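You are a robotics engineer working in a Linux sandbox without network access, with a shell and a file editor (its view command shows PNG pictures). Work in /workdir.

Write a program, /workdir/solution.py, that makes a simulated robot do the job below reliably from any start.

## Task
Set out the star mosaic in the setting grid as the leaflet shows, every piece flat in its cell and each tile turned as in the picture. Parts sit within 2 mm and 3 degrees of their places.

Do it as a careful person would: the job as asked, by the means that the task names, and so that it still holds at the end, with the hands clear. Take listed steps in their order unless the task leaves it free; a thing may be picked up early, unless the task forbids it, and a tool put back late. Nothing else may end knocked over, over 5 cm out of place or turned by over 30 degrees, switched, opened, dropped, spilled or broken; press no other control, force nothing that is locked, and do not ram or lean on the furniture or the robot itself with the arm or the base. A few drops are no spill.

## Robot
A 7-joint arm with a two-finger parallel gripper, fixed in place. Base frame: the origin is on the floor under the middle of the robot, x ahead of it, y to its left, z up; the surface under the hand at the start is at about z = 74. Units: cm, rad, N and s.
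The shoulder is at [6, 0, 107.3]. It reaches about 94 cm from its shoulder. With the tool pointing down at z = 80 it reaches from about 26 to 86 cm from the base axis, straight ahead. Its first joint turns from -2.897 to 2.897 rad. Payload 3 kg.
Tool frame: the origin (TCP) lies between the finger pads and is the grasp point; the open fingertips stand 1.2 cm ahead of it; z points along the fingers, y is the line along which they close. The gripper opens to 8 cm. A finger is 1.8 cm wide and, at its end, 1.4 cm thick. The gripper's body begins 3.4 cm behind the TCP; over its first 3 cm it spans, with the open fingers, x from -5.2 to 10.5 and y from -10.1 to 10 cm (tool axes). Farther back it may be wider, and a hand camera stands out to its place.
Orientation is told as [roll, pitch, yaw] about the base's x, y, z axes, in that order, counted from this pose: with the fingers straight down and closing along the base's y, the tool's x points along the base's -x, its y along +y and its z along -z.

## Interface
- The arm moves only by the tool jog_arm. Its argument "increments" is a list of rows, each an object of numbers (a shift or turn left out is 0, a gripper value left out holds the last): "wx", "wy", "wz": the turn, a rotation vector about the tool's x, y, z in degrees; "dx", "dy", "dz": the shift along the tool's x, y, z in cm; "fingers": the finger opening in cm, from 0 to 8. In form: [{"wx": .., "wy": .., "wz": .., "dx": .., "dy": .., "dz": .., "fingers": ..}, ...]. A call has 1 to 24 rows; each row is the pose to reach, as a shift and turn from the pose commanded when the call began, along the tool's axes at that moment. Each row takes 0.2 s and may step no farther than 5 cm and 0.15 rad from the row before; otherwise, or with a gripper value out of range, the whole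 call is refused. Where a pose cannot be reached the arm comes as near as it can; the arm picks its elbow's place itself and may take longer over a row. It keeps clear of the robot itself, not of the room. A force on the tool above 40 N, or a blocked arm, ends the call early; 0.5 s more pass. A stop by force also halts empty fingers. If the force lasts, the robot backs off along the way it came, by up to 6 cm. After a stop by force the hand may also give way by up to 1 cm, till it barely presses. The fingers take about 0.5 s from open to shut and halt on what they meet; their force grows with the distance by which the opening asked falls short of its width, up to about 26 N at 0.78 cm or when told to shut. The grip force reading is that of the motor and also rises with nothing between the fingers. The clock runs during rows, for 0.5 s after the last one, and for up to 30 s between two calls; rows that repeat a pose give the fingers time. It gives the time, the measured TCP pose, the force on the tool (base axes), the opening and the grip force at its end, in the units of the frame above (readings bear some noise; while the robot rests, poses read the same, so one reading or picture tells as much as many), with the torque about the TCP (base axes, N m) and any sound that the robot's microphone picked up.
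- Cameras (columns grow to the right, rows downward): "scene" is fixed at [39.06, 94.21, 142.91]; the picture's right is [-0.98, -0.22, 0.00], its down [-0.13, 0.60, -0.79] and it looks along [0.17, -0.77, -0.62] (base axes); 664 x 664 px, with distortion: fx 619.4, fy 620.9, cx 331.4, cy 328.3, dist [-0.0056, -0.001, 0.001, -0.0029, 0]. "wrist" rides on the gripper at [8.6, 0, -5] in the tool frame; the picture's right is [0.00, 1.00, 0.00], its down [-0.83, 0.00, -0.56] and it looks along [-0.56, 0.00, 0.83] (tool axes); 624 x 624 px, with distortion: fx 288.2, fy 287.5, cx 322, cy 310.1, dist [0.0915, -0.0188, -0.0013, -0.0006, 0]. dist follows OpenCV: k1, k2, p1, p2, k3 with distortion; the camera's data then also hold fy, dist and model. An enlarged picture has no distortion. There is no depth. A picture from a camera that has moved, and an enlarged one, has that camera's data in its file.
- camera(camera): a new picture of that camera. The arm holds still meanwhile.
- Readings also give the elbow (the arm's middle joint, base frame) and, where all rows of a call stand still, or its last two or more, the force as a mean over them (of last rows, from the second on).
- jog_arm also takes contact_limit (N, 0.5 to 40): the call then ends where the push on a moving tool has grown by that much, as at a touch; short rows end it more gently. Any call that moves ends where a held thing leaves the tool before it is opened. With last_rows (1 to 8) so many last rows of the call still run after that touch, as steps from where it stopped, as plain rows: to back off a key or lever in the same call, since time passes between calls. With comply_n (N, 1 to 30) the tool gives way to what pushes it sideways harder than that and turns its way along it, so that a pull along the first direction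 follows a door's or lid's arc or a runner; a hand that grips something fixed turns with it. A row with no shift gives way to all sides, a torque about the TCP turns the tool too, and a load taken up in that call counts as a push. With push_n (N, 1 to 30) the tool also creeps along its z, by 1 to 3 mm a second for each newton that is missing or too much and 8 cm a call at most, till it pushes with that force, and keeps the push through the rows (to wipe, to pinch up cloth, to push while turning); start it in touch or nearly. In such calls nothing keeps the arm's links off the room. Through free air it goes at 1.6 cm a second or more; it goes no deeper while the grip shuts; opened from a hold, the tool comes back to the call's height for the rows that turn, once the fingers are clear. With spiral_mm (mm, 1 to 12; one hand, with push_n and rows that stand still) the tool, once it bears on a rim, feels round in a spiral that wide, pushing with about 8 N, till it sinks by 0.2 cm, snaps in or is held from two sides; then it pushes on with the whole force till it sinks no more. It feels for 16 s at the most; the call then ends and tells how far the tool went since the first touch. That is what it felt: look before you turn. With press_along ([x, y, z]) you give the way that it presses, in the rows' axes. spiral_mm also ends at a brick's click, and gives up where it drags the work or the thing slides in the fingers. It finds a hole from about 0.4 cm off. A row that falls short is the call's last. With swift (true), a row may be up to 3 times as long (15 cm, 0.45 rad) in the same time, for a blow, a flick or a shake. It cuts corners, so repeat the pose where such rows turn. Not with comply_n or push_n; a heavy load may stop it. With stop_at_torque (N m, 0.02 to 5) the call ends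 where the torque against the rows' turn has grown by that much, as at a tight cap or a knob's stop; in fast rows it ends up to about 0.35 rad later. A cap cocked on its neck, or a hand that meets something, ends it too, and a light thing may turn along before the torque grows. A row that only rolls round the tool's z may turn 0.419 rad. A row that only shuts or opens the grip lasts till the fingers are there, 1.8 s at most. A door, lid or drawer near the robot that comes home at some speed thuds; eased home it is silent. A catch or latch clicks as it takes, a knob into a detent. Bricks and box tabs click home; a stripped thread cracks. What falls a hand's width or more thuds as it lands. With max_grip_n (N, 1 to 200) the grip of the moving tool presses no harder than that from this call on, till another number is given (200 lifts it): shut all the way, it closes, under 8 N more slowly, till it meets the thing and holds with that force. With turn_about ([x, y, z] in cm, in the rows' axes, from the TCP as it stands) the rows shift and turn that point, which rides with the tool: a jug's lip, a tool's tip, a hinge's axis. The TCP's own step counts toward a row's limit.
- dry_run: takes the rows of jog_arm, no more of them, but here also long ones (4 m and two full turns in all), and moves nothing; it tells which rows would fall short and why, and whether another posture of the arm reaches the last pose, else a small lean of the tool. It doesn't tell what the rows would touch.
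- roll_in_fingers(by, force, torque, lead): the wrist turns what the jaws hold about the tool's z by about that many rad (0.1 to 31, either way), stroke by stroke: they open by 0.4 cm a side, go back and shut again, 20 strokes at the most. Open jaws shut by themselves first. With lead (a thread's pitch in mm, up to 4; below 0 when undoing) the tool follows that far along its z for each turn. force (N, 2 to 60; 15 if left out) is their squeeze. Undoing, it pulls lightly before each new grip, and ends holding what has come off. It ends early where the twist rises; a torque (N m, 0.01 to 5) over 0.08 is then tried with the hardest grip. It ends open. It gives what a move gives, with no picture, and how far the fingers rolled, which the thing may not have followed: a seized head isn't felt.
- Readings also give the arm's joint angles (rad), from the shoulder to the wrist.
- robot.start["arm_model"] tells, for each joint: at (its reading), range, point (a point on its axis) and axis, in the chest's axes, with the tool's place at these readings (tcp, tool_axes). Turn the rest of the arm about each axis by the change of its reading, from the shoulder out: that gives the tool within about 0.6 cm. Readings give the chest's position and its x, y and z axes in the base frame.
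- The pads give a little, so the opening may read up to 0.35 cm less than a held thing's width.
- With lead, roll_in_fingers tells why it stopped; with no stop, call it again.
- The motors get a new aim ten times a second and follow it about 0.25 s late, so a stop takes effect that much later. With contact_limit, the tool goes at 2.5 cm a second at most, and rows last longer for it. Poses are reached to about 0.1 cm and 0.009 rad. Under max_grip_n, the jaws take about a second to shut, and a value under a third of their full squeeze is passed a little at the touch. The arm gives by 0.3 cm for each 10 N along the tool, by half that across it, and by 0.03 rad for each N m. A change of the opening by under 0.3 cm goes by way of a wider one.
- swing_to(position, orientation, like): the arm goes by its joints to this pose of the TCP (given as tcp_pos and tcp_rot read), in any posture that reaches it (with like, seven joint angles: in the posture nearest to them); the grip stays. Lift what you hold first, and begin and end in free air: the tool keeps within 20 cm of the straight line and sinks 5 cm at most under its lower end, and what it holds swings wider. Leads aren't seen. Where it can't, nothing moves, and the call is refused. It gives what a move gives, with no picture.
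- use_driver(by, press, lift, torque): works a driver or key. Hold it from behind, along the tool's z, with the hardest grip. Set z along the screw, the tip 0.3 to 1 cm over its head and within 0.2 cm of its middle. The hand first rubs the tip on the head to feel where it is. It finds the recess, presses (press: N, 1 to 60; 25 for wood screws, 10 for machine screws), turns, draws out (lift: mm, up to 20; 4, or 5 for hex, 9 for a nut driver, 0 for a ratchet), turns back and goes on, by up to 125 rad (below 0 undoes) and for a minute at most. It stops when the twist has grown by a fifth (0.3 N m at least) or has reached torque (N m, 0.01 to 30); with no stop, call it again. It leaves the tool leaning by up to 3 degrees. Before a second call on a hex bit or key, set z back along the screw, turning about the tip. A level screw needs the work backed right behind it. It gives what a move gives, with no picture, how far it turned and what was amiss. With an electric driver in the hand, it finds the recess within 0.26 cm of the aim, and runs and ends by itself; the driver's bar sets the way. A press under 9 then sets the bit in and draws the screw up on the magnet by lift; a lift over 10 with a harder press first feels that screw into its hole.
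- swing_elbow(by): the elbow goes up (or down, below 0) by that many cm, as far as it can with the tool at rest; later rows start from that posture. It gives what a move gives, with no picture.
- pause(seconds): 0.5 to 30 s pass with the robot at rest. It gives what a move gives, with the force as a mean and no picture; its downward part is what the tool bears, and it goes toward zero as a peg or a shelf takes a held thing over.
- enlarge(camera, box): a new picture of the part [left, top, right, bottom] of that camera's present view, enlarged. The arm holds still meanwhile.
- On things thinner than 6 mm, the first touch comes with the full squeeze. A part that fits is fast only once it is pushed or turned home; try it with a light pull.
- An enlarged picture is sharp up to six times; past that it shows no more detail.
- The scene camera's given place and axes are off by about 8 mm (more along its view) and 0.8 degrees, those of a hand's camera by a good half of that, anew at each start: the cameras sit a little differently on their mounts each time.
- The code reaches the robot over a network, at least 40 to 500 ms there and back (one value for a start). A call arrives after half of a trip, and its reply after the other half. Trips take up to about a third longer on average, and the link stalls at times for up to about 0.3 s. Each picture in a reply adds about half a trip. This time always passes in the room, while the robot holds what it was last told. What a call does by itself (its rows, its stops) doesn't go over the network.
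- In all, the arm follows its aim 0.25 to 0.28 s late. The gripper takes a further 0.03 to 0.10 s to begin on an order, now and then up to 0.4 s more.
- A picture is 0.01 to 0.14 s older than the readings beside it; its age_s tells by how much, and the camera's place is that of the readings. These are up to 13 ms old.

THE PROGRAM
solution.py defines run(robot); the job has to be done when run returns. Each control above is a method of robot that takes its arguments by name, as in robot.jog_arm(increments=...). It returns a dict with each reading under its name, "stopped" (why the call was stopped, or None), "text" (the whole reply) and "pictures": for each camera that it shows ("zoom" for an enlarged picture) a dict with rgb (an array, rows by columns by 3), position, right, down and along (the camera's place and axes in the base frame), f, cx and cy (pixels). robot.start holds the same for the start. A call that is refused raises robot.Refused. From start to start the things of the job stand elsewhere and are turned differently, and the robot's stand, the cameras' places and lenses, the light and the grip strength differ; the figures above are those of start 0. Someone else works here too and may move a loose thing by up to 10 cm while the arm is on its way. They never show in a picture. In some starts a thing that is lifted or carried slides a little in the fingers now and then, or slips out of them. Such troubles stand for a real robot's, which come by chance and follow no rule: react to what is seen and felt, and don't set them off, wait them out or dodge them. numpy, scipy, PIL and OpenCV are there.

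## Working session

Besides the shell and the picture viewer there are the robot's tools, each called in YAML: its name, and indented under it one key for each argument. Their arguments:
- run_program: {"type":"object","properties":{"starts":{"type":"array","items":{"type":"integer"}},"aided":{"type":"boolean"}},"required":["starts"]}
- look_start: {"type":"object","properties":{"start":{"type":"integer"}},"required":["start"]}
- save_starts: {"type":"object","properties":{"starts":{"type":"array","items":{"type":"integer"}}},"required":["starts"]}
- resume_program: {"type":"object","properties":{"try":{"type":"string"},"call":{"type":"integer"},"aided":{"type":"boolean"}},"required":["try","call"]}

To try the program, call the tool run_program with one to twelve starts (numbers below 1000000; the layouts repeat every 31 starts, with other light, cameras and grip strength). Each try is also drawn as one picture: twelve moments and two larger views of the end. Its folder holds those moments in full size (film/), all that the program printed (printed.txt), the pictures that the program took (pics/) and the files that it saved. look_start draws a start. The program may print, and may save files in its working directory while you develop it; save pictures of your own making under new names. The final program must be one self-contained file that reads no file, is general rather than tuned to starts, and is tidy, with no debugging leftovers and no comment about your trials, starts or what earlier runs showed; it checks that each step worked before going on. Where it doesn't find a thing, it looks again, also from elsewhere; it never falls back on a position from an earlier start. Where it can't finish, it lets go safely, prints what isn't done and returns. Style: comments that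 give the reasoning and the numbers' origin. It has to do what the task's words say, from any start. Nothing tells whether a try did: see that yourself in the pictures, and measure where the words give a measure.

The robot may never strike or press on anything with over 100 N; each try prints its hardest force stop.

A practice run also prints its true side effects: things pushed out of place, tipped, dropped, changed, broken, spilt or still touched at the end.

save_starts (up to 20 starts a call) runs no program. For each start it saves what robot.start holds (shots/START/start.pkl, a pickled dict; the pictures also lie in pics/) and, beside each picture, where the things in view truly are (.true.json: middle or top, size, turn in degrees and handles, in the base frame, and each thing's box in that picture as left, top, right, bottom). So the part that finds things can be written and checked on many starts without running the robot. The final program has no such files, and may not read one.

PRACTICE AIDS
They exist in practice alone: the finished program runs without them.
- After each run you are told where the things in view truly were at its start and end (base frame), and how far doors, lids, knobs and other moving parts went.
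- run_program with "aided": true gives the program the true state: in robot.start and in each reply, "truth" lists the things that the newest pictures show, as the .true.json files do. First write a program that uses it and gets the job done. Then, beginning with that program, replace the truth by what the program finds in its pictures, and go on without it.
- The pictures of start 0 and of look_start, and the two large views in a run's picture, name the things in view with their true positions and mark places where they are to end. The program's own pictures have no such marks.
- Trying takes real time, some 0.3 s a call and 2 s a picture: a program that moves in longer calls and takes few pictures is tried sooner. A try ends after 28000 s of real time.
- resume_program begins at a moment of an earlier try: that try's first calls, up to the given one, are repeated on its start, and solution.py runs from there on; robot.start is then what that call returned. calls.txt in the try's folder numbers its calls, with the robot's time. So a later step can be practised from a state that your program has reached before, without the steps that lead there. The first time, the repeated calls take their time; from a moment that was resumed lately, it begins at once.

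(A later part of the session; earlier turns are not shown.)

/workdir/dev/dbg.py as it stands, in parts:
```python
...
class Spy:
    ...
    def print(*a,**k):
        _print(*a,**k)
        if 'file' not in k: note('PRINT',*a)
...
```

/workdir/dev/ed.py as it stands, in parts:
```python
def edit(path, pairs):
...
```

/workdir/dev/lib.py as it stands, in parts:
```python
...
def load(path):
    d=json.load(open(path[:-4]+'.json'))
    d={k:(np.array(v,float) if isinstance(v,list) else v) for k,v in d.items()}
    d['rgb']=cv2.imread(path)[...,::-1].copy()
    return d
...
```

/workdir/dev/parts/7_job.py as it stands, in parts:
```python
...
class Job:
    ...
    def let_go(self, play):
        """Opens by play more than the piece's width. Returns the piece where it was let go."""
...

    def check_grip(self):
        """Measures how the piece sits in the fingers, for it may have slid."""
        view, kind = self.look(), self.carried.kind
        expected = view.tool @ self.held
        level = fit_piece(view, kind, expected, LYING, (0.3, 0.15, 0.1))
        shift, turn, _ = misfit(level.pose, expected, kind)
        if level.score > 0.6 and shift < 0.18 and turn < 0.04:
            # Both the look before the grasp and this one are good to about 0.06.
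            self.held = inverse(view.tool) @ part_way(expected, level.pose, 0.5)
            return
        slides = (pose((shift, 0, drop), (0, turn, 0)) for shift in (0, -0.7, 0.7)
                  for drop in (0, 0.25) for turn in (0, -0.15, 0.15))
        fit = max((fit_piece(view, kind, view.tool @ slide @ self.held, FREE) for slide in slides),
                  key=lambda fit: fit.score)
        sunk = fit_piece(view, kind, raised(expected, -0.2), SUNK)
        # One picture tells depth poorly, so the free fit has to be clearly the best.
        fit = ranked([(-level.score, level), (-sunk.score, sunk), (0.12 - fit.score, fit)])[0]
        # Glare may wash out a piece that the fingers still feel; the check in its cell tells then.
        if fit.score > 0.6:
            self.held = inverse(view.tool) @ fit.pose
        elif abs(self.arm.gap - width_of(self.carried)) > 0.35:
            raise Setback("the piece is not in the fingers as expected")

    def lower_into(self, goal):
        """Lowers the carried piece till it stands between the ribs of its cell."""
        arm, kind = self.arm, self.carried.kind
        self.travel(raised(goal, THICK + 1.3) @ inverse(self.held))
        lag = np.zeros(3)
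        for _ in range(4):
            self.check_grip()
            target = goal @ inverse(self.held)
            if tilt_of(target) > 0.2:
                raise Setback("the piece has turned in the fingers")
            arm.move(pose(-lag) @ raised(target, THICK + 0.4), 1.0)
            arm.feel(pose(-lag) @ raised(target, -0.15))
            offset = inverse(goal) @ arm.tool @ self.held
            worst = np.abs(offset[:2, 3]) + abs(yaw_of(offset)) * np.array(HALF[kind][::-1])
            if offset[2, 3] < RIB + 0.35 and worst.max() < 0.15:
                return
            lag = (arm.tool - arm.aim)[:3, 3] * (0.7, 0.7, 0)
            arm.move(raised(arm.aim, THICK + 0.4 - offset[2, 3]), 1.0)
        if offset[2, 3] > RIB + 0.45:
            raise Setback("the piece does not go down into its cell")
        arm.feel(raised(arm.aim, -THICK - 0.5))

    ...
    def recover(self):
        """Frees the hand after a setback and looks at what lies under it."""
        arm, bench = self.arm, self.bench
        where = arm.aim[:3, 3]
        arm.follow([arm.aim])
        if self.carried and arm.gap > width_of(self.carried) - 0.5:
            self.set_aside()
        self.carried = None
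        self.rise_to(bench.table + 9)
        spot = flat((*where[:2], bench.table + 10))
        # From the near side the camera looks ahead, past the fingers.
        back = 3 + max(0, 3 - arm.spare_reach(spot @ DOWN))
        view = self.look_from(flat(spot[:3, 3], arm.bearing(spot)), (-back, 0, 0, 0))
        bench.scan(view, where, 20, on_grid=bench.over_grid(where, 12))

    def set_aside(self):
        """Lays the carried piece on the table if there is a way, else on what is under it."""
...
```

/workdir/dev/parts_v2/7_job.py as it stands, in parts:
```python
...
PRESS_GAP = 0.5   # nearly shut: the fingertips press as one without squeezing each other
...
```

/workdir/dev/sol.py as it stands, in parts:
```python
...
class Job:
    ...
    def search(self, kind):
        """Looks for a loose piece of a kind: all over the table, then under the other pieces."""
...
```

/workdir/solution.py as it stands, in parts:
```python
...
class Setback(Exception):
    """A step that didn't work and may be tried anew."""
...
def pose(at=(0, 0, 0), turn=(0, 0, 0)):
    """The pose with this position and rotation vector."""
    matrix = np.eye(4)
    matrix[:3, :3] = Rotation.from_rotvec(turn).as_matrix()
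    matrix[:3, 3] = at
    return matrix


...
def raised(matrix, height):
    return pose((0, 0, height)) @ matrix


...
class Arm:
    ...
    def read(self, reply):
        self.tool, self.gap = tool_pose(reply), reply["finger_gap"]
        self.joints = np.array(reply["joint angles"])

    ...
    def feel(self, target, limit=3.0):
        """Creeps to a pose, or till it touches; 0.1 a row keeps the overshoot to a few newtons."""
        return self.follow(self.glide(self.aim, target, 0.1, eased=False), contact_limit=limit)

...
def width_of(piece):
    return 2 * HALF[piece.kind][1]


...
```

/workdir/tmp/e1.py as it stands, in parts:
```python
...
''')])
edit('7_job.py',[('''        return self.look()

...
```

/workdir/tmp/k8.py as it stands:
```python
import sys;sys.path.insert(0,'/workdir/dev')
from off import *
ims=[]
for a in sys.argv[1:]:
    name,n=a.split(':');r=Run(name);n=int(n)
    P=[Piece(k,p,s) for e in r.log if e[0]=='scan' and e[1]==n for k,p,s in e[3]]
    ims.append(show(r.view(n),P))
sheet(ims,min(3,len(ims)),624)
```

```bash
cd /workdir; python - <<'E'
import glob,pickle,re,collections
import sys;sys.path.insert(0,'/workdir/dev')
n=0
for d in sorted(glob.glob('runs/01[4-9]*')+glob.glob('runs/02*')):
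    try: log=pickle.load(open(d+'/log.pkl','rb'))
    except Exception as e: continue
    n+=1
    calls=[e for e in log if e[0]=='call' and isinstance(e[3],dict) and e[1]=='jog_arm']
    for i,e in enumerate(calls):
        r=e[3]
        if r['stopped'] and 'passed its limit' in r['stopped']:
            p=calls[i-1][3]
            print(d[5:],r['time'],r['stopped'][8:17],len(e[2]['increments']),{k:v for k,v in e[2].items() if k!='increments'},'f',e[2]['increments'][0].get('fingers'),'from',p['tcp_pos'],p['finger_gap'],p['wrist_force'],'to',r['tcp_pos'],r['finger_gap'],r['wrist_force'],re.search(r'at (\d+) N',r['stopped']).group(1), 'last',round(e[2]['increments'][-1]['dz'],2))
print(n)
E
```

```text
015_start37 1077.7 in row 1: 2 {} f 2.4 from [66.74, 21.47, 77.01] 1.71 [-0.2, -0.2, -0.8] to [66.7, 21.43, 77.09] 2.41 [-0.9, -0.5, 0.1] 40 last 0.0
016_start48 1178.5 in row 18 18 {'contact_limit': 3.0} f None from [57.2, 10.51, 78.75] 0.56 [-0.3, -0.1, -0.3] to [57.07, 10.47, 77.32] 0.56 [0.4, -0.6, 0.5] 40 last 1.7
016_start48 1217.3 in row 2: 2 {} f 0.0 from [57.01, 9.51, 77.19] 2.97 [-0.9, -0.4, 0.3] to [56.94, 9.46, 77.3] 0.0 [0.5, -0.1, 0.6] 40 last 0.0
019_start74 710.0 in row 1: 2 {} f 5.3999999999999995 from [60.35, 12.57, 77.0] 4.69 [0.4, 0.0, 0.4] to [60.47, 12.65, 77.01] 5.76 [0.7, 0.4, 1.3] 40 last 0.0
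020_start77 427.7 in row 16 16 {'contact_limit': 3.0} f None from [60.4, 7.5, 77.82] 4.7 [0.1, -0.1, -0.6] to [60.26, 7.45, 76.55] 4.7 [-0.5, -1.3, -0.2] 40 last 1.55
021_start78 562.7 in row 15 16 {'contact_limit': 3.0} f None from [60.39, 7.31, 77.87] 4.69 [-0.8, 0.3, -1.3] to [60.44, 7.38, 76.54] 4.69 [0.2, -0.1, 0.4] 40 last 1.55
021_start81 1008.8 in row 1: 2 {} f 2.4 from [66.87, 21.52, 77.03] 1.74 [0.2, 0.0, -0.6] to [66.87, 21.52, 77.03] 2.45 [0.5, 1.4, -0.4] 40 last -0.0
021_start93 434.7 in row 16 16 {'contact_limit': 3.0} f None from [65.62, 17.87, 77.91] 4.68 [-0.3, -1.5, 0.4] to [65.61, 17.85, 76.55] 4.68 [-0.1, -0.1, -0.5] 40 last 1.55
49
```

```bash
cd /workdir; python - <<'E'
import sys;sys.path.insert(0,'/workdir/dev')
from ed import edit
edit('7_job.py',[
('''    def check_grip(self):
''','''    def has_slipped(self):
        return self.arm.gap < width_of(self.carried) - 0.4

    def check_grip(self):
'''),
('''        elif abs(self.arm.gap - width_of(self.carried)) > 0.35:
            raise Setback("the piece is not in the fingers as expected")
''','''        elif self.has_slipped():
            raise Setback("the piece is not in the fingers as expected")
'''),
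('''            arm.feel(pose(-lag) @ raised(target, -0.15))
''','''            # It is let go just short of the floor, since hard on hard makes the force jump.
            arm.feel(pose(-lag) @ raised(target, 0.12))
            if self.has_slipped():
                raise Setback("the piece has slipped")
'''),
('''        if self.carried and arm.gap > width_of(self.carried) - 0.5:
            self.set_aside()
''','''        if self.carried and not self.has_slipped():
            self.set_aside()
        elif self.carried and arm.gap > PRESS_GAP:
            self.let_go(0.6)   # lifted by the edge that is still caught, it would turn over
'''),
])
E
dev/build.sh dbg; python -c "import ast;ast.parse(open('solution.py').read())"
```

```text
(no output)
```

run_program:
  starts: [70,96,97,98,99,100,101,102,103,104,105,106]
  aided: true

```text
start 70: the program ran to its end; ended at 1232 s after 546 calls; force stops 0; side effects: none; picture: runs/022_start70/film.png
truly, at the start (base frame, cm): sun mosaic tile middle [49.4, 29.4, 74.5], turned 6.0 degrees; point mosaic tile middle [53.6, -17.7, 74.5], turned 76.0 degrees; point mosaic tile middle [66.0, 29.7, 74.5], turned 90.0 degrees; diamond mosaic tile middle [83.8, 39.9, 74.5], turned -103.0 degrees; border strip middle [75.3, 53.3, 74.5], turned 6.0 degrees; sun mosaic tile middle [65.1, -10.8, 74.5], turned 37.0 degrees; point mosaic tile middle [66.0, 37.9, 74.5], turned 109.0 degrees; point mosaic tile middle [55.0, -8.8, 74.5], turned 180.0 degrees; diamond mosaic tile middle [46.6, 19.9, 74.5], turned 14.0 degrees; border strip middle [71.4, 47.7, 74.5], turned 5.0 degrees; sun mosaic tile middle [81.6, 28.7, 74.5], turned 85.0 degrees; point mosaic tile middle [80.5, -11.8, 74.5], turned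 -177.0 degrees; point mosaic tile middle [61.6, -21.3, 74.5], turned 94.0 degrees; diamond mosaic tile middle [73.3, -8.2, 74.5], turned -86.0 degrees; border strip middle [76.4, -26.0, 74.5], turned -9.0 degrees; sun mosaic tile middle [91.9, -14.9, 74.5], turned 127.0 degrees
truly, at the end (base frame, cm): sun mosaic tile middle [70.8, 12.6, 75.3], turned 0.0 degrees; point mosaic tile middle [70.8, 2.2, 75.3], turned 180.0 degrees; point mosaic tile middle [70.8, 17.8, 75.3], turned 90.0 degrees; diamond mosaic tile middle [76.0, 2.2, 75.3], turned -90.0 degrees; border strip middle [68.2, -1.5, 75.3], turned 0.0 degrees; sun mosaic tile middle [65.6, 12.6, 75.3], turned 89.0 degrees; point mosaic tile middle [60.4, 7.4, 75.3], turned 90.0 degrees; point mosaic tile middle [76.0, 12.7, 75.3], turned -90.0 degrees; diamond mosaic tile middle [60.4, 17.8, 75.3], turned 0.0 degrees; border strip middle [56.7, 10.0, 75.3], turned -90.0 degrees; sun mosaic tile middle [70.8, 7.4, 75.3], turned -90.0 degrees; point mosaic tile middle [60.4, 12.6, 75.3], turned -180.0 degrees; point mosaic tile middle [65.6, 2.2, 75.3], turned -90.0 degrees; diamond mosaic tile middle [76.0, 17.9, 75.3], turned -90.0 degrees; border strip middle [79.7, 10.1, 75.3], turned 90.0 degrees; sun mosaic tile middle [65.6, 7.5, 75.3], turned -180.0 degrees
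step 2, sun 2: stopped in row 12: the held thing left the tool; the commanded pose is now the measured one
step 3, point 3: the fingers did not close on the piece's width
step 4, point 1: stopped in row 14: the held thing left the tool; the commanded pose is now the measured one
step 4, point 1: the piece is not seen at its cell
step 4, point 4: the piece has slipped
The mosaic is set out.
robot time 1231.6 cpu 122 pics 91

start 96: the program ran to its end; ended at 1061 s after 494 calls; force stops 1, the hardest at 40 N; side effects: none; picture: runs/022_start96/film.png
truly, at the start (base frame, cm): sun mosaic tile middle [52.0, 39.6, 74.5], turned -12.0 degrees; point mosaic tile middle [49.0, -14.7, 74.5], turned 64.0 degrees; point mosaic tile middle [65.8, 28.5, 74.5], turned 88.0 degrees; diamond mosaic tile middle [85.3, 36.9, 74.5], turned -115.0 degrees; border strip middle [58.6, 52.6, 74.5], turned 6.0 degrees; sun mosaic tile middle [66.3, -11.6, 74.5], turned -6.0 degrees; point mosaic tile middle [62.9, 37.5, 74.5], turned 84.0 degrees; point mosaic tile middle [57.1, -13.4, 74.5], turned 178.0 degrees; diamond mosaic tile middle [47.3, 16.7, 74.5], turned -8.0 degrees; border strip middle [69.9, 44.2, 74.5], turned 2.0 degrees; sun mosaic tile middle [81.0, 28.5, 74.5], turned 86.0 degrees; point mosaic tile middle [80.4, -10.2, 74.5], turned -170.0 degrees; point mosaic tile middle [65.0, -18.6, 74.5], turned 89.0 degrees; diamond mosaic tile middle [73.2, -9.7, 74.5], turned -91.0 degrees; border strip middle [68.0, -24.5, 74.5], turned 0.0 degrees; sun mosaic tile middle [86.8, -19.7, 74.5], turned 108.0 degrees
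truly, at the end (base frame, cm): sun mosaic tile middle [70.8, 12.6, 75.3], turned 0.0 degrees; point mosaic tile middle [70.8, 17.8, 75.3], turned 90.0 degrees; point mosaic tile middle [76.0, 12.6, 75.3], turned -90.0 degrees; diamond mosaic tile middle [76.0, 2.2, 75.3], turned 180.0 degrees; border strip middle [68.2, 21.5, 75.3], turned 0.0 degrees; sun mosaic tile middle [65.6, 12.6, 75.3], turned 90.0 degrees; point mosaic tile middle [60.4, 7.4, 75.3], turned 90.0 degrees; point mosaic tile middle [70.8, 2.2, 75.3], turned -180.0 degrees; diamond mosaic tile middle [60.4, 2.2, 75.3], turned 0.0 degrees; border strip middle [56.7, 10.0, 75.3], turned 90.0 degrees; sun mosaic tile middle [70.8, 7.4, 75.3], turned -90.0 degrees; point mosaic tile middle [60.4, 12.6, 75.3], turned 180.0 degrees; point mosaic tile middle [76.0, 7.4, 75.3], turned 0.0 degrees; diamond mosaic tile middle [76.0, 17.8, 75.3], turned -90.0 degrees; border strip middle [79.7, 10.0, 75.3], turned 90.0 degrees; sun mosaic tile middle [65.6, 7.4, 75.3], turned -179.0 degrees
step 2, sun 3: stopped in row 13: the force on the tool passed its limit at 40 N (the readings are from after the stop); the commanded pose is now the measured one
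The mosaic is set out.
robot time 1060.9 cpu 71 pics 82

start 97: the program ran to its end; ended at 1250 s after 525 calls; force stops 0; side effects: none; picture: runs/022_start97/film.png
truly, at the start (base frame, cm): sun mosaic tile middle [46.1, 36.3, 74.5], turned 28.0 degrees; point mosaic tile middle [51.7, -20.6, 74.5], turned 95.0 degrees; point mosaic tile middle [64.3, 31.2, 74.5], turned 112.0 degrees; diamond mosaic tile middle [84.8, 37.6, 74.5], turned -82.0 degrees; border strip middle [74.4, 51.1, 74.5], turned -3.0 degrees; sun mosaic tile middle [63.9, -11.0, 74.5], turned -13.0 degrees; point mosaic tile middle [62.1, 39.3, 74.5], turned 85.0 degrees; point mosaic tile middle [46.8, 1.5, 74.5], turned 164.0 degrees; diamond mosaic tile middle [48.7, 20.8, 74.5], turned 0.0 degrees; border strip middle [66.8, 45.6, 74.5], turned -7.0 degrees; sun mosaic tile middle [81.5, 28.1, 74.5], turned 86.0 degrees; point mosaic tile middle [80.1, -11.6, 74.5], turned 171.0 degrees; point mosaic tile middle [63.7, -18.7, 74.5], turned 90.0 degrees; diamond mosaic tile middle [72.6, -8.7, 74.5], turned -100.0 degrees; border strip middle [61.0, -27.5, 74.5], turned -3.0 degrees; sun mosaic tile middle [87.5, -15.8, 74.5], turned 98.0 degrees
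truly, at the end (base frame, cm): sun mosaic tile middle [65.6, 12.6, 75.3], turned 90.0 degrees; point mosaic tile middle [70.8, 17.8, 75.3], turned 90.0 degrees; point mosaic tile middle [65.6, 17.8, 75.3], turned 0.0 degrees; diamond mosaic tile middle [76.0, 2.2, 75.3], turned -90.0 degrees; border strip middle [68.2, -1.5, 75.3], turned 0.0 degrees; sun mosaic tile middle [70.8, 12.6, 75.3], turned 0.0 degrees; point mosaic tile middle [60.4, 7.4, 75.3], turned 90.0 degrees; point mosaic tile middle [70.8, 2.2, 75.3], turned -179.0 degrees; diamond mosaic tile middle [60.4, 17.8, 75.3], turned -1.0 degrees; border strip middle [68.2, 21.5, 75.3], turned 0.0 degrees; sun mosaic tile middle [65.6, 7.4, 75.3], turned -180.0 degrees; point mosaic tile middle [65.6, 2.2, 75.3], turned -90.0 degrees; point mosaic tile middle [76.0, 7.4, 75.3], turned 0.0 degrees; diamond mosaic tile middle [76.0, 17.8, 75.3], turned -90.0 degrees; border strip middle [79.7, 10.0, 75.3], turned 90.0 degrees; sun mosaic tile middle [70.8, 7.4, 75.3], turned -90.0 degrees
step 3, point 2: stopped in row 13: the held thing left the tool; the commanded pose is now the measured one
step 4, point 2: stopped in row 5: the held thing left the tool; the commanded pose is now the measured one
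The mosaic is set out.
robot time 1249.8 cpu 110 pics 82

start 98: the program ran to its end; ended at 1086 s after 514 calls; force stops 0; side effects: none; picture: runs/022_start98/film.png
truly, at the start (base frame, cm): sun mosaic tile middle [43.2, 24.7, 74.5], turned -38.0 degrees; point mosaic tile middle [53.3, -18.2, 74.5], turned 64.0 degrees; point mosaic tile middle [65.3, 27.7, 74.5], turned 89.0 degrees; diamond mosaic tile middle [81.6, 38.8, 74.5], turned -104.0 degrees; border strip middle [74.6, 55.3, 74.5], turned 5.0 degrees; sun mosaic tile middle [63.6, -10.9, 74.5], turned 11.0 degrees; point mosaic tile middle [65.5, 36.1, 74.5], turned 79.0 degrees; point mosaic tile middle [43.1, 2.3, 74.5], turned 148.0 degrees; diamond mosaic tile middle [51.6, 28.1, 74.5], turned -12.0 degrees; border strip middle [76.3, 47.3, 74.5], turned 8.0 degrees; sun mosaic tile middle [83.6, 29.6, 74.5], turned 84.0 degrees; point mosaic tile middle [84.1, -8.8, 74.5], turned 180.0 degrees; point mosaic tile middle [61.7, -19.1, 74.5], turned 97.0 degrees; diamond mosaic tile middle [74.8, -10.2, 74.5], turned -66.0 degrees; border strip middle [63.9, -26.2, 74.5], turned 10.0 degrees; sun mosaic tile middle [83.5, -19.0, 74.5], turned 97.0 degrees
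truly, at the end (base frame, cm): sun mosaic tile middle [70.8, 12.6, 75.3], turned 0.0 degrees; point mosaic tile middle [76.0, 7.5, 75.3], turned 0.0 degrees; point mosaic tile middle [60.4, 7.4, 75.3], turned 90.0 degrees; diamond mosaic tile middle [76.0, 2.2, 75.3], turned -90.0 degrees; border strip middle [68.2, -1.4, 75.3], turned 0.0 degrees; sun mosaic tile middle [65.6, 12.6, 75.3], turned 90.0 degrees; point mosaic tile middle [65.6, 17.8, 75.3], turned 0.0 degrees; point mosaic tile middle [70.8, 2.3, 75.3], turned 180.0 degrees; diamond mosaic tile middle [76.0, 17.8, 75.3], turned 0.0 degrees; border strip middle [56.7, 10.0, 75.3], turned -90.0 degrees; sun mosaic tile middle [70.8, 7.5, 75.3], turned -90.0 degrees; point mosaic tile middle [65.6, 2.2, 75.3], turned -90.0 degrees; point mosaic tile middle [70.8, 17.9, 75.3], turned 90.0 degrees; diamond mosaic tile middle [60.4, 17.8, 75.3], turned 0.0 degrees; border strip middle [79.7, 10.0, 75.3], turned 90.0 degrees; sun mosaic tile middle [65.6, 7.4, 75.3], turned -180.0 degrees
The mosaic is set out.
robot time 1085.7 cpu 115 pics 85

start 99: the program ran to its end; ended at 1000 s after 515 calls; force stops 0; side effects: none; picture: runs/022_start99/film.png
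truly, at the start (base frame, cm): sun mosaic tile middle [47.5, 39.0, 74.5], turned -5.0 degrees; point mosaic tile middle [46.8, -11.8, 74.5], turned 112.0 degrees; point mosaic tile middle [65.0, 31.9, 74.5], turned 95.0 degrees; diamond mosaic tile middle [84.5, 39.7, 74.5], turned -62.0 degrees; border strip middle [68.1, 51.8, 74.5], turned -8.0 degrees; sun mosaic tile middle [64.8, -10.5, 74.5], turned -11.0 degrees; point mosaic tile middle [66.5, 38.7, 74.5], turned 98.0 degrees; point mosaic tile middle [47.7, -4.0, 74.5], turned -172.0 degrees; diamond mosaic tile middle [52.2, 30.0, 74.5], turned -30.0 degrees; border strip middle [68.0, 45.9, 74.5], turned 5.0 degrees; sun mosaic tile middle [80.0, 30.8, 74.5], turned 94.0 degrees; point mosaic tile middle [81.2, -8.7, 74.5], turned -172.0 degrees; point mosaic tile middle [58.6, -18.0, 74.5], turned 68.0 degrees; diamond mosaic tile middle [73.7, -11.5, 74.5], turned -102.0 degrees; border strip middle [69.9, -24.7, 74.5], turned 1.0 degrees; sun mosaic tile middle [87.7, -15.6, 74.5], turned 94.0 degrees
truly, at the end (base frame, cm): sun mosaic tile middle [70.8, 12.6, 75.3], turned 0.0 degrees; point mosaic tile middle [70.8, 2.2, 75.3], turned -180.0 degrees; point mosaic tile middle [60.4, 7.4, 75.3], turned 90.0 degrees; diamond mosaic tile middle [76.0, 2.2, 75.3], turned -90.0 degrees; border strip middle [68.2, -1.5, 75.3], turned 0.0 degrees; sun mosaic tile middle [65.6, 12.6, 75.3], turned 90.0 degrees; point mosaic tile middle [70.8, 17.8, 75.3], turned 90.0 degrees; point mosaic tile middle [76.0, 12.6, 75.3], turned -91.0 degrees; diamond mosaic tile middle [60.4, 2.2, 75.3], turned -90.0 degrees; border strip middle [68.2, 21.5, 75.3], turned 0.0 degrees; sun mosaic tile middle [70.8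, 7.4, 75.3], turned -90.0 degrees; point mosaic tile middle [60.4, 12.6, 75.3], turned -180.0 degrees; point mosaic tile middle [65.6, 17.8, 75.3], turned 1.0 degrees; diamond mosaic tile middle [76.0, 17.8, 75.3], turned -90.0 degrees; border strip middle [79.7, 10.0, 75.3], turned 90.0 degrees; sun mosaic tile middle [65.6, 7.4, 75.3], turned 180.0 degrees
step 2, sun 1: a finger met something beside the piece
The mosaic is set out.
robot time 1000.0 cpu 92 pics 82

start 100: the program ran to its end; ended at 1021 s after 495 calls; force stops 0; side effects: none; picture: runs/022_start100/film.png
truly, at the start (base frame, cm): sun mosaic tile middle [57.0, 37.2, 74.5], turned 14.0 degrees; point mosaic tile middle [46.0, -7.2, 74.5], turned 79.0 degrees; point mosaic tile middle [64.9, 29.6, 74.5], turned 70.0 degrees; diamond mosaic tile middle [81.1, 41.6, 74.5], turned -61.0 degrees; border strip middle [63.2, 55.5, 74.5], turned -32.0 degrees; sun mosaic tile middle [66.2, -10.1, 74.5], turned 3.0 degrees; point mosaic tile middle [66.7, 36.8, 74.5], turned 94.0 degrees; point mosaic tile middle [58.9, -11.3, 74.5], turned 177.0 degrees; diamond mosaic tile middle [54.0, 29.1, 74.5], turned 10.0 degrees; border strip middle [65.6, 45.2, 74.5], turned 5.0 degrees; sun mosaic tile middle [82.4, 28.5, 74.5], turned 95.0 degrees; point mosaic tile middle [82.6, -7.9, 74.5], turned -178.0 degrees; point mosaic tile middle [64.7, -18.4, 74.5], turned 92.0 degrees; diamond mosaic tile middle [73.4, -8.5, 74.5], turned -99.0 degrees; border strip middle [64.6, -25.1, 74.5], turned 9.0 degrees; sun mosaic tile middle [90.1, -18.1, 74.5], turned 61.0 degrees
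truly, at the end (base frame, cm): sun mosaic tile middle [70.8, 12.6, 75.3], turned 0.0 degrees; point mosaic tile middle [76.0, 7.4, 75.3], turned 0.0 degrees; point mosaic tile middle [65.6, 17.8, 75.3], turned 0.0 degrees; diamond mosaic tile middle [76.0, 2.2, 75.3], turned -90.0 degrees; border strip middle [68.2, -1.5, 75.3], turned 0.0 degrees; sun mosaic tile middle [65.6, 12.6, 75.3], turned 90.0 degrees; point mosaic tile middle [60.4, 7.4, 75.3], turned 90.0 degrees; point mosaic tile middle [70.8, 2.2, 75.3], turned -180.0 degrees; diamond mosaic tile middle [60.4, 17.8, 75.3], turned 0.0 degrees; border strip middle [79.7, 10.0, 75.3], turned -90.0 degrees; sun mosaic tile middle [70.8, 7.4, 75.3], turned -90.0 degrees; point mosaic tile middle [65.6, 2.2, 75.3], turned -90.0 degrees; point mosaic tile middle [70.8, 17.8, 75.3], turned 90.0 degrees; diamond mosaic tile middle [76.0, 17.8, 75.3], turned -90.0 degrees; border strip middle [68.2, 21.5, 75.3], turned 0.0 degrees; sun mosaic tile middle [65.6, 7.4, 75.3], turned 180.0 degrees
The mosaic is set out.
robot time 1021.4 cpu 87 pics 80

start 101: the program ran to its end; ended at 1228 s after 535 calls; force stops 0; side effects: none; picture: runs/022_start101/film.png
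truly, at the start (base frame, cm): sun mosaic tile middle [49.4, 29.4, 74.5], turned 6.0 degrees; point mosaic tile middle [53.6, -17.8, 74.5], turned 76.0 degrees; point mosaic tile middle [66.0, 29.6, 74.5], turned 90.0 degrees; diamond mosaic tile middle [83.8, 39.9, 74.5], turned -103.0 degrees; border strip middle [75.3, 53.2, 74.5], turned 6.0 degrees; sun mosaic tile middle [65.1, -10.8, 74.5], turned 37.0 degrees; point mosaic tile middle [66.0, 37.9, 74.5], turned 109.0 degrees; point mosaic tile middle [55.0, -8.9, 74.5], turned 180.0 degrees; diamond mosaic tile middle [46.6, 19.9, 74.5], turned 14.0 degrees; border strip middle [71.4, 47.7, 74.5], turned 5.0 degrees; sun mosaic tile middle [81.6, 28.7, 74.5], turned 85.0 degrees; point mosaic tile middle [80.5, -11.8, 74.5], turned -177.0 degrees; point mosaic tile middle [61.6, -21.3, 74.5], turned 94.0 degrees; diamond mosaic tile middle [73.3, -8.2, 74.5], turned -86.0 degrees; border strip middle [76.4, -26.1, 74.5], turned -9.0 degrees; sun mosaic tile middle [91.9, -14.9, 74.5], turned 127.0 degrees
truly, at the end (base frame, cm): sun mosaic tile middle [70.8, 12.6, 75.3], turned 0.0 degrees; point mosaic tile middle [76.0, 7.4, 75.3], turned 0.0 degrees; point mosaic tile middle [60.4, 7.4, 75.3], turned 90.0 degrees; diamond mosaic tile middle [76.0, 2.2, 75.3], turned -90.0 degrees; border strip middle [68.2, -1.5, 75.3], turned 0.0 degrees; sun mosaic tile middle [65.6, 12.6, 75.3], turned 90.0 degrees; point mosaic tile middle [70.8, 17.8, 75.3], turned 90.0 degrees; point mosaic tile middle [70.8, 2.2, 75.3], turned 180.0 degrees; diamond mosaic tile middle [60.4, 17.8, 75.3], turned 0.0 degrees; border strip middle [56.7, 10.0, 75.3], turned -90.0 degrees; sun mosaic tile middle [70.8, 7.4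, 75.3], turned -90.0 degrees; point mosaic tile middle [65.6, 2.2, 75.3], turned -90.0 degrees; point mosaic tile middle [60.4, 12.6, 75.3], turned 180.0 degrees; diamond mosaic tile middle [76.0, 17.8, 75.3], turned -90.0 degrees; border strip middle [79.7, 10.0, 75.3], turned 90.0 degrees; sun mosaic tile middle [65.6, 7.4, 75.3], turned 180.0 degrees
step 4, point 3: stopped in row 12: the held thing left the tool; the commanded pose is now the measured one
The mosaic is set out.
robot time 1227.4 cpu 123 pics 91

start 102: the program ran to its end; ended at 1000 s after 489 calls; force stops 0; side effects: none; picture: runs/022_start102/film.png
truly, at the start (base frame, cm): sun mosaic tile middle [54.3, -13.5, 74.5], turned -57.0 degrees; point mosaic tile middle [27.2, -39.2, 74.5], turned 70.0 degrees; point mosaic tile middle [67.7, -24.9, 74.5], turned 54.0 degrees; diamond mosaic tile middle [88.2, -27.3, 74.5], turned -121.0 degrees; border strip middle [92.5, -17.6, 74.5], turned -42.0 degrees; sun mosaic tile middle [38.0, -52.5, 74.5], turned -33.0 degrees; point mosaic tile middle [66.2, -11.1, 74.5], turned 27.0 degrees; point mosaic tile middle [30.4, -48.1, 74.5], turned 125.0 degrees; diamond mosaic tile middle [45.6, -21.4, 74.5], turned -50.0 degrees; border strip middle [77.4, -14.0, 74.5], turned -43.0 degrees; sun mosaic tile middle [80.5, -35.6, 74.5], turned 69.0 degrees; point mosaic tile middle [50.6, -65.3, 74.5], turned 113.0 degrees; point mosaic tile middle [33.9, -58.8, 74.5], turned 54.0 degrees; diamond mosaic tile middle [43.6, -58.2, 74.5], turned -121.0 degrees; border strip middle [28.2, -63.3, 74.5], turned -44.0 degrees; sun mosaic tile middle [44.7, -74.8, 74.5], turned 41.0 degrees
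truly, at the end (base frame, cm): sun mosaic tile middle [59.0, -41.2, 75.3], turned -45.0 degrees; point mosaic tile middle [51.7, -48.5, 75.3], turned 135.0 degrees; point mosaic tile middle [62.7, -44.8, 75.3], turned -135.0 degrees; diamond mosaic tile middle [55.3, -52.2, 75.3], turned -135.0 degrees; border strip middle [47.2, -49.3, 75.3], turned -45.0 degrees; sun mosaic tile middle [55.3, -37.5, 75.3], turned 45.0 degrees; point mosaic tile middle [62.6, -37.5, 75.3], turned 45.0 degrees; point mosaic tile middle [48.0, -37.4, 75.3], turned 45.0 degrees; diamond mosaic tile middle [44.3, -41.2, 75.3], turned -45.0 degrees; border strip middle [63.4, -33.0, 75.3], turned -45.0 degrees; sun mosaic tile middle [51.6, -41.2, 75.3], turned 135.0 degrees; point mosaic tile middle [48.0, -44.8, 75.3], turned -135.0 degrees; point mosaic tile middle [58.9, -33.8, 75.3], turned -45.0 degrees; diamond mosaic tile middle [66.3, -41.1, 75.3], turned -135.0 degrees; border strip middle [63.4, -49.3, 75.3], turned 45.0 degrees; sun mosaic tile middle [55.3, -44.9, 75.3], turned -135.0 degrees
The mosaic is set out.
robot time 1000.1 cpu 100 pics 78

start 103: the program ran to its end; ended at 1023 s after 487 calls; force stops 0; side effects: none; picture: runs/022_start103/film.png
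truly, at the start (base frame, cm): sun mosaic tile middle [45.3, 30.4, 74.5], turned -2.0 degrees; point mosaic tile middle [49.8, -19.2, 74.5], turned 62.0 degrees; point mosaic tile middle [64.1, 29.2, 74.5], turned 99.0 degrees; diamond mosaic tile middle [79.7, 38.9, 74.5], turned -92.0 degrees; border strip middle [69.5, 55.4, 74.5], turned 14.0 degrees; sun mosaic tile middle [64.1, -8.5, 74.5], turned -24.0 degrees; point mosaic tile middle [57.5, 37.8, 74.5], turned 70.0 degrees; point mosaic tile middle [46.1, 0.9, 74.5], turned -164.0 degrees; diamond mosaic tile middle [45.7, 21.1, 74.5], turned 22.0 degrees; border strip middle [57.5, 46.5, 74.5], turned 5.0 degrees; sun mosaic tile middle [81.9, 30.8, 74.5], turned 88.0 degrees; point mosaic tile middle [81.5, -10.5, 74.5], turned -161.0 degrees; point mosaic tile middle [58.1, -19.9, 74.5], turned 81.0 degrees; diamond mosaic tile middle [72.0, -11.5, 74.5], turned -85.0 degrees; border strip middle [61.2, -27.5, 74.5], turned 2.0 degrees; sun mosaic tile middle [83.3, -19.8, 74.5], turned 62.0 degrees
truly, at the end (base frame, cm): sun mosaic tile middle [70.8, 12.7, 75.3], turned 0.0 degrees; point mosaic tile middle [70.8, 17.8, 75.3], turned 90.0 degrees; point mosaic tile middle [65.6, 17.8, 75.3], turned 0.0 degrees; diamond mosaic tile middle [76.0, 2.2, 75.3], turned -90.0 degrees; border strip middle [68.2, -1.5, 75.3], turned 0.0 degrees; sun mosaic tile middle [65.6, 12.6, 75.3], turned 90.0 degrees; point mosaic tile middle [60.4, 7.5, 75.3], turned 90.0 degrees; point mosaic tile middle [70.7, 2.3, 75.3], turned -180.0 degrees; diamond mosaic tile middle [60.4, 17.9, 75.3], turned 0.0 degrees; border strip middle [68.2, 21.5, 75.3], turned 0.0 degrees; sun mosaic tile middle [70.8, 7.4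, 75.3], turned -90.0 degrees; point mosaic tile middle [65.6, 2.3, 75.3], turned -90.0 degrees; point mosaic tile middle [76.0, 7.5, 75.3], turned 0.0 degrees; diamond mosaic tile middle [76.0, 17.8, 75.3], turned -90.0 degrees; border strip middle [79.7, 10.1, 75.3], turned 90.0 degrees; sun mosaic tile middle [65.6, 7.5, 75.3], turned -180.0 degrees
The mosaic is set out.
robot time 1022.6 cpu 100 pics 77

start 104: the program ran to its end; ended at 958 s after 501 calls; force stops 0; side effects: none; picture: runs/022_start104/film.png
truly, at the start (base frame, cm): sun mosaic tile middle [49.0, 29.2, 74.5], turned -9.0 degrees; point mosaic tile middle [55.4, -20.8, 74.5], turned 54.0 degrees; point mosaic tile middle [65.2, 29.8, 74.5], turned 84.0 degrees; diamond mosaic tile middle [81.5, 37.8, 74.5], turned -95.0 degrees; border strip middle [62.1, 54.2, 74.5], turned -20.0 degrees; sun mosaic tile middle [66.2, -10.1, 74.5], turned -12.0 degrees; point mosaic tile middle [56.9, 39.6, 74.5], turned 86.0 degrees; point mosaic tile middle [54.1, -8.8, 74.5], turned 173.0 degrees; diamond mosaic tile middle [49.0, 20.8, 74.5], turned -37.0 degrees; border strip middle [74.4, 43.8, 74.5], turned 2.0 degrees; sun mosaic tile middle [80.2, 30.0, 74.5], turned 92.0 degrees; point mosaic tile middle [81.1, -10.8, 74.5], turned -173.0 degrees; point mosaic tile middle [63.6, -17.0, 74.5], turned 91.0 degrees; diamond mosaic tile middle [73.5, -10.0, 74.5], turned -89.0 degrees; border strip middle [74.7, -24.5, 74.5], turned 4.0 degrees; sun mosaic tile middle [90.9, -17.2, 74.5], turned 66.0 degrees
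truly, at the end (base frame, cm): sun mosaic tile middle [70.8, 12.6, 75.3], turned 0.0 degrees; point mosaic tile middle [76.0, 7.4, 75.3], turned 0.0 degrees; point mosaic tile middle [65.6, 17.8, 75.3], turned 0.0 degrees; diamond mosaic tile middle [76.0, 2.2, 75.3], turned -90.0 degrees; border strip middle [68.2, 21.5, 75.3], turned 0.0 degrees; sun mosaic tile middle [65.6, 12.6, 75.3], turned 89.0 degrees; point mosaic tile middle [70.8, 17.8, 75.3], turned 90.0 degrees; point mosaic tile middle [60.4, 7.4, 75.3], turned 90.0 degrees; diamond mosaic tile middle [60.4, 2.2, 75.3], turned -90.0 degrees; border strip middle [68.2, -1.5, 75.3], turned 0.0 degrees; sun mosaic tile middle [70.8, 7.4, 75.3], turned -90.0 degrees; point mosaic tile middle [65.6, 2.2, 75.3], turned -90.0 degrees; point mosaic tile middle [70.8, 2.2, 75.3], turned 180.0 degrees; diamond mosaic tile middle [76.0, 17.8, 75.3], turned -90.0 degrees; border strip middle [79.7, 10.0, 75.3], turned 90.0 degrees; sun mosaic tile middle [65.6, 7.4, 75.3], turned 180.0 degrees
step 2, sun 4: stopped in row 5: the held thing left the tool; the commanded pose is now the measured one
step 6, strip 1: stopped in row 5: the held thing left the tool; the commanded pose is now the measured one
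The mosaic is set out.
robot time 958.5 cpu 94 pics 83

start 105: the program ran to its end; ended at 1026 s after 483 calls; force stops 0; side effects: none; picture: runs/022_start105/film.png
truly, at the start (base frame, cm): sun mosaic tile middle [46.9, 28.6, 74.5], turned 3.0 degrees; point mosaic tile middle [47.3, -18.8, 74.5], turned 95.0 degrees; point mosaic tile middle [65.7, 30.7, 74.5], turned 89.0 degrees; diamond mosaic tile middle [82.9, 39.1, 74.5], turned -83.0 degrees; border strip middle [60.4, 52.4, 74.5], turned 6.0 degrees; sun mosaic tile middle [65.7, -7.9, 74.5], turned 7.0 degrees; point mosaic tile middle [57.1, 41.6, 74.5], turned 103.0 degrees; point mosaic tile middle [56.6, -9.1, 74.5], turned 157.0 degrees; diamond mosaic tile middle [46.6, 19.3, 74.5], turned 29.0 degrees; border strip middle [75.1, 46.5, 74.5], turned 1.0 degrees; sun mosaic tile middle [79.8, 31.9, 74.5], turned 93.0 degrees; point mosaic tile middle [80.8, -8.3, 74.5], turned -149.0 degrees; point mosaic tile middle [57.1, -19.4, 74.5], turned 104.0 degrees; diamond mosaic tile middle [73.1, -10.5, 74.5], turned -87.0 degrees; border strip middle [66.2, -26.7, 74.5], turned -7.0 degrees; sun mosaic tile middle [83.2, -20.8, 74.5], turned 104.0 degrees
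truly, at the end (base frame, cm): sun mosaic tile middle [70.8, 12.6, 75.3], turned 0.0 degrees; point mosaic tile middle [60.4, 12.6, 75.3], turned -180.0 degrees; point mosaic tile middle [70.8, 17.8, 75.3], turned 90.0 degrees; diamond mosaic tile middle [76.0, 2.2, 75.3], turned -90.0 degrees; border strip middle [68.2, 21.5, 75.3], turned 0.0 degrees; sun mosaic tile middle [65.6, 12.6, 75.3], turned 90.0 degrees; point mosaic tile middle [65.6, 2.2, 75.3], turned -90.0 degrees; point mosaic tile middle [60.4, 7.4, 75.3], turned 90.0 degrees; diamond mosaic tile middle [60.4, 17.8, 75.3], turned 0.0 degrees; border strip middle [68.2, -1.5, 75.3], turned 0.0 degrees; sun mosaic tile middle [70.8, 7.4, 75.3], turned -90.0 degrees; point mosaic tile middle [76.0, 7.4, 75.3], turned 0.0 degrees; point mosaic tile middle [70.8, 2.2, 75.3], turned 180.0 degrees; diamond mosaic tile middle [60.4, 2.2, 75.3], turned -90.0 degrees; border strip middle [56.7, 10.0, 75.3], turned 90.0 degrees; sun mosaic tile middle [65.6, 7.4, 75.3], turned 180.0 degrees
The mosaic is set out.
robot time 1025.5 cpu 89 pics 80

start 106: the program ran to its end; ended at 1217 s after 572 calls; force stops 0; side effects: none; picture: runs/022_start106/film.png
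truly, at the start (base frame, cm): sun mosaic tile middle [52.8, 38.6, 74.5], turned -30.0 degrees; point mosaic tile middle [47.7, -16.5, 74.5], turned 55.0 degrees; point mosaic tile middle [65.3, 29.0, 74.5], turned 90.0 degrees; diamond mosaic tile middle [81.0, 41.6, 74.5], turned -75.0 degrees; border strip middle [63.7, 55.5, 74.5], turned 7.0 degrees; sun mosaic tile middle [64.5, -9.8, 74.5], turned -7.0 degrees; point mosaic tile middle [63.8, 38.0, 74.5], turned 78.0 degrees; point mosaic tile middle [54.3, -7.4, 74.5], turned 170.0 degrees; diamond mosaic tile middle [58.5, 27.9, 74.5], turned -5.0 degrees; border strip middle [56.6, 48.1, 74.5], turned 7.0 degrees; sun mosaic tile middle [80.5, 29.2, 74.5], turned 103.0 degrees; point mosaic tile middle [79.9, -11.8, 74.5], turned -180.0 degrees; point mosaic tile middle [64.6, -17.7, 74.5], turned 122.0 degrees; diamond mosaic tile middle [72.6, -10.8, 74.5], turned -94.0 degrees; border strip middle [71.9, -25.8, 74.5], turned -3.0 degrees; sun mosaic tile middle [85.2, -20.2, 74.5], turned 98.0 degrees
truly, at the end (base frame, cm): sun mosaic tile middle [65.6, 12.6, 75.3], turned 90.0 degrees; point mosaic tile middle [70.8, 17.8, 75.3], turned 90.0 degrees; point mosaic tile middle [65.6, 17.8, 75.3], turned 0.0 degrees; diamond mosaic tile middle [76.0, 2.2, 75.3], turned -90.0 degrees; border strip middle [56.7, 10.0, 75.3], turned -90.0 degrees; sun mosaic tile middle [70.8, 12.6, 75.3], turned 0.0 degrees; point mosaic tile middle [60.4, 7.4, 75.3], turned 90.0 degrees; point mosaic tile middle [70.8, 2.2, 75.3], turned -180.0 degrees; diamond mosaic tile middle [60.4, 2.2, 75.3], turned 0.0 degrees; border strip middle [68.2, 21.5, 75.3], turned 0.0 degrees; sun mosaic tile middle [65.6, 7.4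, 75.3], turned 180.0 degrees; point mosaic tile middle [76.0, 12.6, 75.3], turned -90.0 degrees; point mosaic tile middle [76.0, 7.4, 75.3], turned 0.0 degrees; diamond mosaic tile middle [76.0, 17.8, 75.3], turned -90.0 degrees; border strip middle [68.2, -1.5, 75.3], turned 0.0 degrees; sun mosaic tile middle [70.8, 7.4, 75.3], turned -90.0 degrees
step 2, sun 3: stopped in row 2: the held thing left the tool; the commanded pose is now the measured one
step 2, sun 3: stopped in row 5: the held thing left the tool; the commanded pose is now the measured one
step 3, point 2: stopped in row 9: the held thing left the tool; the commanded pose is now the measured one
step 3, point 3: stopped in row 12: the held thing left the tool; the commanded pose is now the measured one
step 3, point 4: stopped in row 12: the held thing left the tool; the commanded pose is now the measured one
step 4, point 3: stopped in row 2: the held thing left the tool; the commanded pose is now the measured one
The mosaic is set out.
robot time 1217.2 cpu 120 pics 97
```

```bash
cd /workdir; grep -B7 -A12 "has slipped" runs/022_start70/trace.txt | cut -c1-170; grep -B5 -A3 "passed its limit" runs/022_start96/trace.txt | cut -c1-170; python - <<'E'
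import pickle
for d,t0,t1 in (('runs/022_start70',None,None),('runs/022_start96',None,None)):
    log=pickle.load(open(d+'/log.pkl','rb'))
    key='has slipped' if '70' in d else 'passed its limit'
    t=[float(l.split()[0]) for l in open(d+'/trace.txt') if key in l][0]
    for e in log:
        if e[0]=='call' and e[1]=='jog_arm' and t-9<e[3]['time']<t+8: print(e[3]['time'],len(e[2]['increments']),e[2]['increments'][0].get('fingers'),e[3]['tcp_pos'],e[3]['finger_gap'],e[3]['wrist_force'],e[3]['stopped'] and e[3]['stopped'][:60])
    print()
E
```

```text
 720.0 p057 ===== step 4, point 4
 723.8 p058 scan 10 po1.00@62,-21,75.0
 723.8 p058 plan set point 1.00 [61.66 -21.35 75.02] yaw -86.1 tilt -0.0,0.0 | grasp [61.66 -21.35 75.62] yaw 3.9 tilt 0.0,0.0 gap 6.0 
 723.8 p058        TRUE err [ 0.06 -0.05  0.02] yaw 94.0 tilt 0
 736.0 p058 picked gap 4.68 held [-0.04 0.00 -0.61] yaw -90.0 tilt -0.0,0.0
 744.7 p059 held [0.06 0.00 -1.22] yaw -90.4 tilt 0.4,0.9 fits 0.25 0.96 19
 750.3 p059   down True [-0.46 0.01 0.33] yaw -0.4 tilt 0.0,0.2 lag [-0.   -0.46 -0.  ]
 750.3 p059 PRINT step 4, point 4: the piece has slipped
 750.3 p059 RECOVER
 762.3 p060 scan 10 po0.99@66,2,75.9
 767.5 p061 inspect 1.00 [0.02 0.04 0.00] yaw -0.2 tilt -0.0,-0.0
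 767.5 p061        TRUE err [0.04 0.01 0.02] yaw -90.0 tilt 0
 774.2 p061 proud -0.005
 776.0 p061 ===== step 5, diamond 1
 778.6 p062 scan 9 di1.00@73,-8,75.0
 778.6 p062 plan set diamond 1.00 [73.37 -8.20 75.02] yaw 4.2 tilt 0.0,0.0 | grasp [73.37 -8.20 75.62] yaw 4.2 tilt 0.0,0.0 gap 6.0 
 778.6 p062        TRUE err [0.07 0.   0.02] yaw -86.0 tilt 0
 788.9 p062 picked gap 4.71 held [-0.07 -0.00 -0.63] yaw -0.0 tilt 0.0,0.0
 793.3 p063 held [-0.11 -0.01 -0.63] yaw 0.0 tilt 0.0,-0.0 fits 0.86 0.86 1
 798.4 p063   down True [0.03 0.12 0.55] yaw 0.3 tilt 0.1,-0.2 lag [ 0.03  0.13 -0.  ]
 207.1 p019 scan 18 su0.99@81,-18,75.0 po0.98@80,-10,75.0 po0.98@75,-18,75.0
 207.1 p019 plan set sun 0.99 [81.10 -18.34 75.04] yaw -72.4 tilt 0.0,0.0 | grasp [81.10 -18.34 75.64] yaw 17.6 tilt 0.0,-0.0 gap 6.0 
 207.1 p019        TRUE err [0.1  0.06 0.04] yaw 108.0 tilt 0
 218.9 p019 picked gap 4.68 held [-0.06 0.00 -0.60] yaw -90.0 tilt 0.0,0.0
 224.0 p020 held [-0.12 -0.00 -0.60] yaw -90.2 tilt 0.0,0.0 fits 0.95 0.95 1
 229.5 p020 PRINT step 2, sun 3: stopped in row 13: the force on the tool passed its limit at 40 N (the readings are from after the stop); the commanded pose is now the m
 229.5 p020 RECOVER
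 242.2 p020   down True [-16.77 -2.43 -0.77] yaw 0.1 tilt 0.3,-0.2 lag [ 0.06  0.05 -0.  ]
 252.6 p021 scan 18 di0.96@73,-10,75.0
741.7 24 None [65.03, -2.17, 78.66] 4.68 [0.9, -0.1, 0.4] None
744.7 11 None [65.71, 2.17, 78.63] 4.68 [0.2, 0.7, -0.9] None
747.0 1 None [65.77, 2.13, 78.41] 4.68 [0.3, -0.1, -0.4] None
750.3 13 None [65.71, 1.74, 77.37] 0.0 [-0.7, -6.6, -1.6] stopped in row 13: the force on the tool changed by as much 
751.4 1 None [65.78, 3.93, 78.14] 0.0 [-0.4, 0.3, -0.2] None
753.4 6 None [65.74, 3.91, 83.75] 0.0 [-0.8, 0.1, 1.0] None

224.0 21 None [65.63, 7.55, 78.83] 4.68 [-1.2, -0.3, 0.4] None
225.8 2 None [65.64, 7.58, 77.83] 4.68 [0.2, -0.1, -0.5] None
229.5 13 None [65.63, 7.59, 76.56] 4.68 [-1.2, -0.1, 1.0] stopped in row 13: the force on the tool passed its limit at
230.6 1 None [65.63, 7.58, 76.56] 4.68 [-0.7, 1.3, -2.3] None
232.1 3 None [65.65, 7.67, 79.19] 4.68 [-0.9, 0.4, -0.6] None
236.6 13 None [48.85, 5.03, 78.67] 4.68 [-0.5, -0.7, 0.4] None
```

```bash
cd /workdir; python - <<'E'
import pickle
log=pickle.load(open('runs/022_start70/log.pkl','rb'))
for e in log:
    if e[0]=='call' and e[1]=='jog_arm' and 744<e[3]['time']<754: print(e[2]['increments'][-1],'\n',e[3]['text'][:900],'\n')
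E
python tmp/k8.py 022_start70:59 022_start70:60
```

```text
{'dx': -1.6710373816767827, 'dy': -4.0253982544273725, 'dz': 2.7046453965340334e-08, 'wx': -1.8137747146805514e-07, 'wy': -2.271266315387669e-07, 'wz': -32.150407278301174} 
 time: 744.7
tcp_pos: [65.71, 2.17, 78.63]
tcp_rot: [0.0, 0.0, 3.14]
wrist_force: [0.2, 0.7, -0.9]
mean force: [0.1, -0.11, -0.28]
torque: [0.0, 0.0, -0.02]
finger_gap: 4.68
grip_force: 33.2
joint angles: [-0.525, 0.71, 0.553, 1.984, -0.628, 0.623, -2.695]
elbow: [30.66, -9.44, 126.79]
joints allow a turn about the tool's z of: [5.76, -1.222]
chest position: [0.0, 0.01, 107.29]
chest axes: [[1.0, 0.0, 0.0], [0.0, 1.0, 0.0], [0.0, 0.0, 1.0]] 

{'dx': 0.062240611834610604, 'dy': -0.016218766357443126, 'dz': 0.26135584874226936, 'wx': -0.4026804413431516, 'wy': 0.8837983994139379, 'wz': -0.46217151082873725} 
 time: 747.0
tcp_pos: [65.77, 2.13, 78.41]
tcp_rot: [0.007, 0.014, -3.135]
wrist_force: [0.3, -0.1, -0.4]
torque: [0.04, 0.01, 0.03]
finger_gap: 4.68
grip_force: 33.7
joint angles: [-0.517, 0.71, 0.541, 1.99, -0.648, 0.6, -2.686]
elbow: [30.79, -9.01, 126.4]
joints allow a turn about the tool's z of: [5.76, -1.222]
chest position: [0.0, 0.01, 107.29]
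chest axes: [[1.0, 0.0, 0.0], [0.0, 1.0, 0.0], [0.0, 0.0, 1.0]] 

{'dx': -0.019706804598413896, 'dy': -0.009075069351393683, 'dz': 1.2798161137322666, 'wx': 2.2947056899436473e-18, 'wy': 4.896763251735459e-17, 'wz': -7.532644462942811e-17} 
 time: 750.3
tcp_pos: [65.71, 1.74, 77.37]
tcp_rot: [0.007, 0.012, -3.141]
wrist_force: [-0.7, -6.6, -1.6]
torque: [0.49, -0.02, -0.02]
finger_gap: 0.0
grip_force: 23.4
joint angles: [-0.51, 0.731, 0.524, 1.983, -0.661, 0.588, -2.676]
elbow: [31.07, -9.25, 125.93]
joints allow a turn about the tool's z of: [5.76, -1.222]
chest position: [0.01, -0.08, 107.31]
chest axes: [[1.0, 0.0, -0.0001], [0.0, 1.0, 0.0009], [0.0001, -0.0009, 1.0]]
stopped in row 13: the force on the tool changed by as much as was asked; the commanded pose now lies on the row's line, as far along as the tool got 

{'dx': 1.4210854715202004e-14, 'dy': 0.0, 'dz': 0.0, 'wx': 2.2947056899436473e-18, 'wy': 4.896763251735459e-17, 'wz': -7.532644462942811e-17} 
 time: 751.4
tcp_pos: [65.78, 3.93, 78.14]
tcp_rot: [-0.007, 0.025, -3.121]
wrist_force: [-0.4, 0.3, -0.2]
mean force: [0.04, 0.08, 0.05]
torque: [-0.01, -0.04, 0.0]
finger_gap: 0.0
grip_force: 23.2
joint angles: [-0.497, 0.721, 0.546, 1.99, -0.654, 0.583, -2.67]
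elbow: [31.26, -8.83, 126.41]
joints allow a turn about the tool's z of: [5.76, -1.222]
chest position: [-0.02, 0.01, 107.29]
chest axes: [[1.0, 0.0, 0.0], [0.0, 1.0, 0.0], [0.0, 0.0, 1.0]] 

{'dx': 0.08706378518277802, 'dy': 0.04009325228664706, 'dz': -5.654170600966651, 'wx': 2.2947056899436473e-18, 'wy': 1.4835282690476837e-16, 'wz': -7.49741038785714e-17} 
 time: 753.4
tcp_pos: [65.74, 3.91, 83.75]
tcp_rot: [-0.005, 0.024, -3.121]
wrist_force: [-0.8, 0.1, 1.0]
torque: [0.04, -0.03, 0.01]
finger_gap: 0.0
grip_force: 23.4
joint angles: [-0.565, 0.606, 0.635, 2.026, -0.569, 0.663, -2.726]
elbow: [28.34, -8.34, 129.56]
joints allow a turn about the tool's z of: [5.76, -1.222]
chest position: [-0.03, 0.01, 107.29]
chest axes: [[1.0, 0.0, 0.0001], [0.0, 1.0, 0.0], [-0.0001, 0.0, 1.0]] 
```

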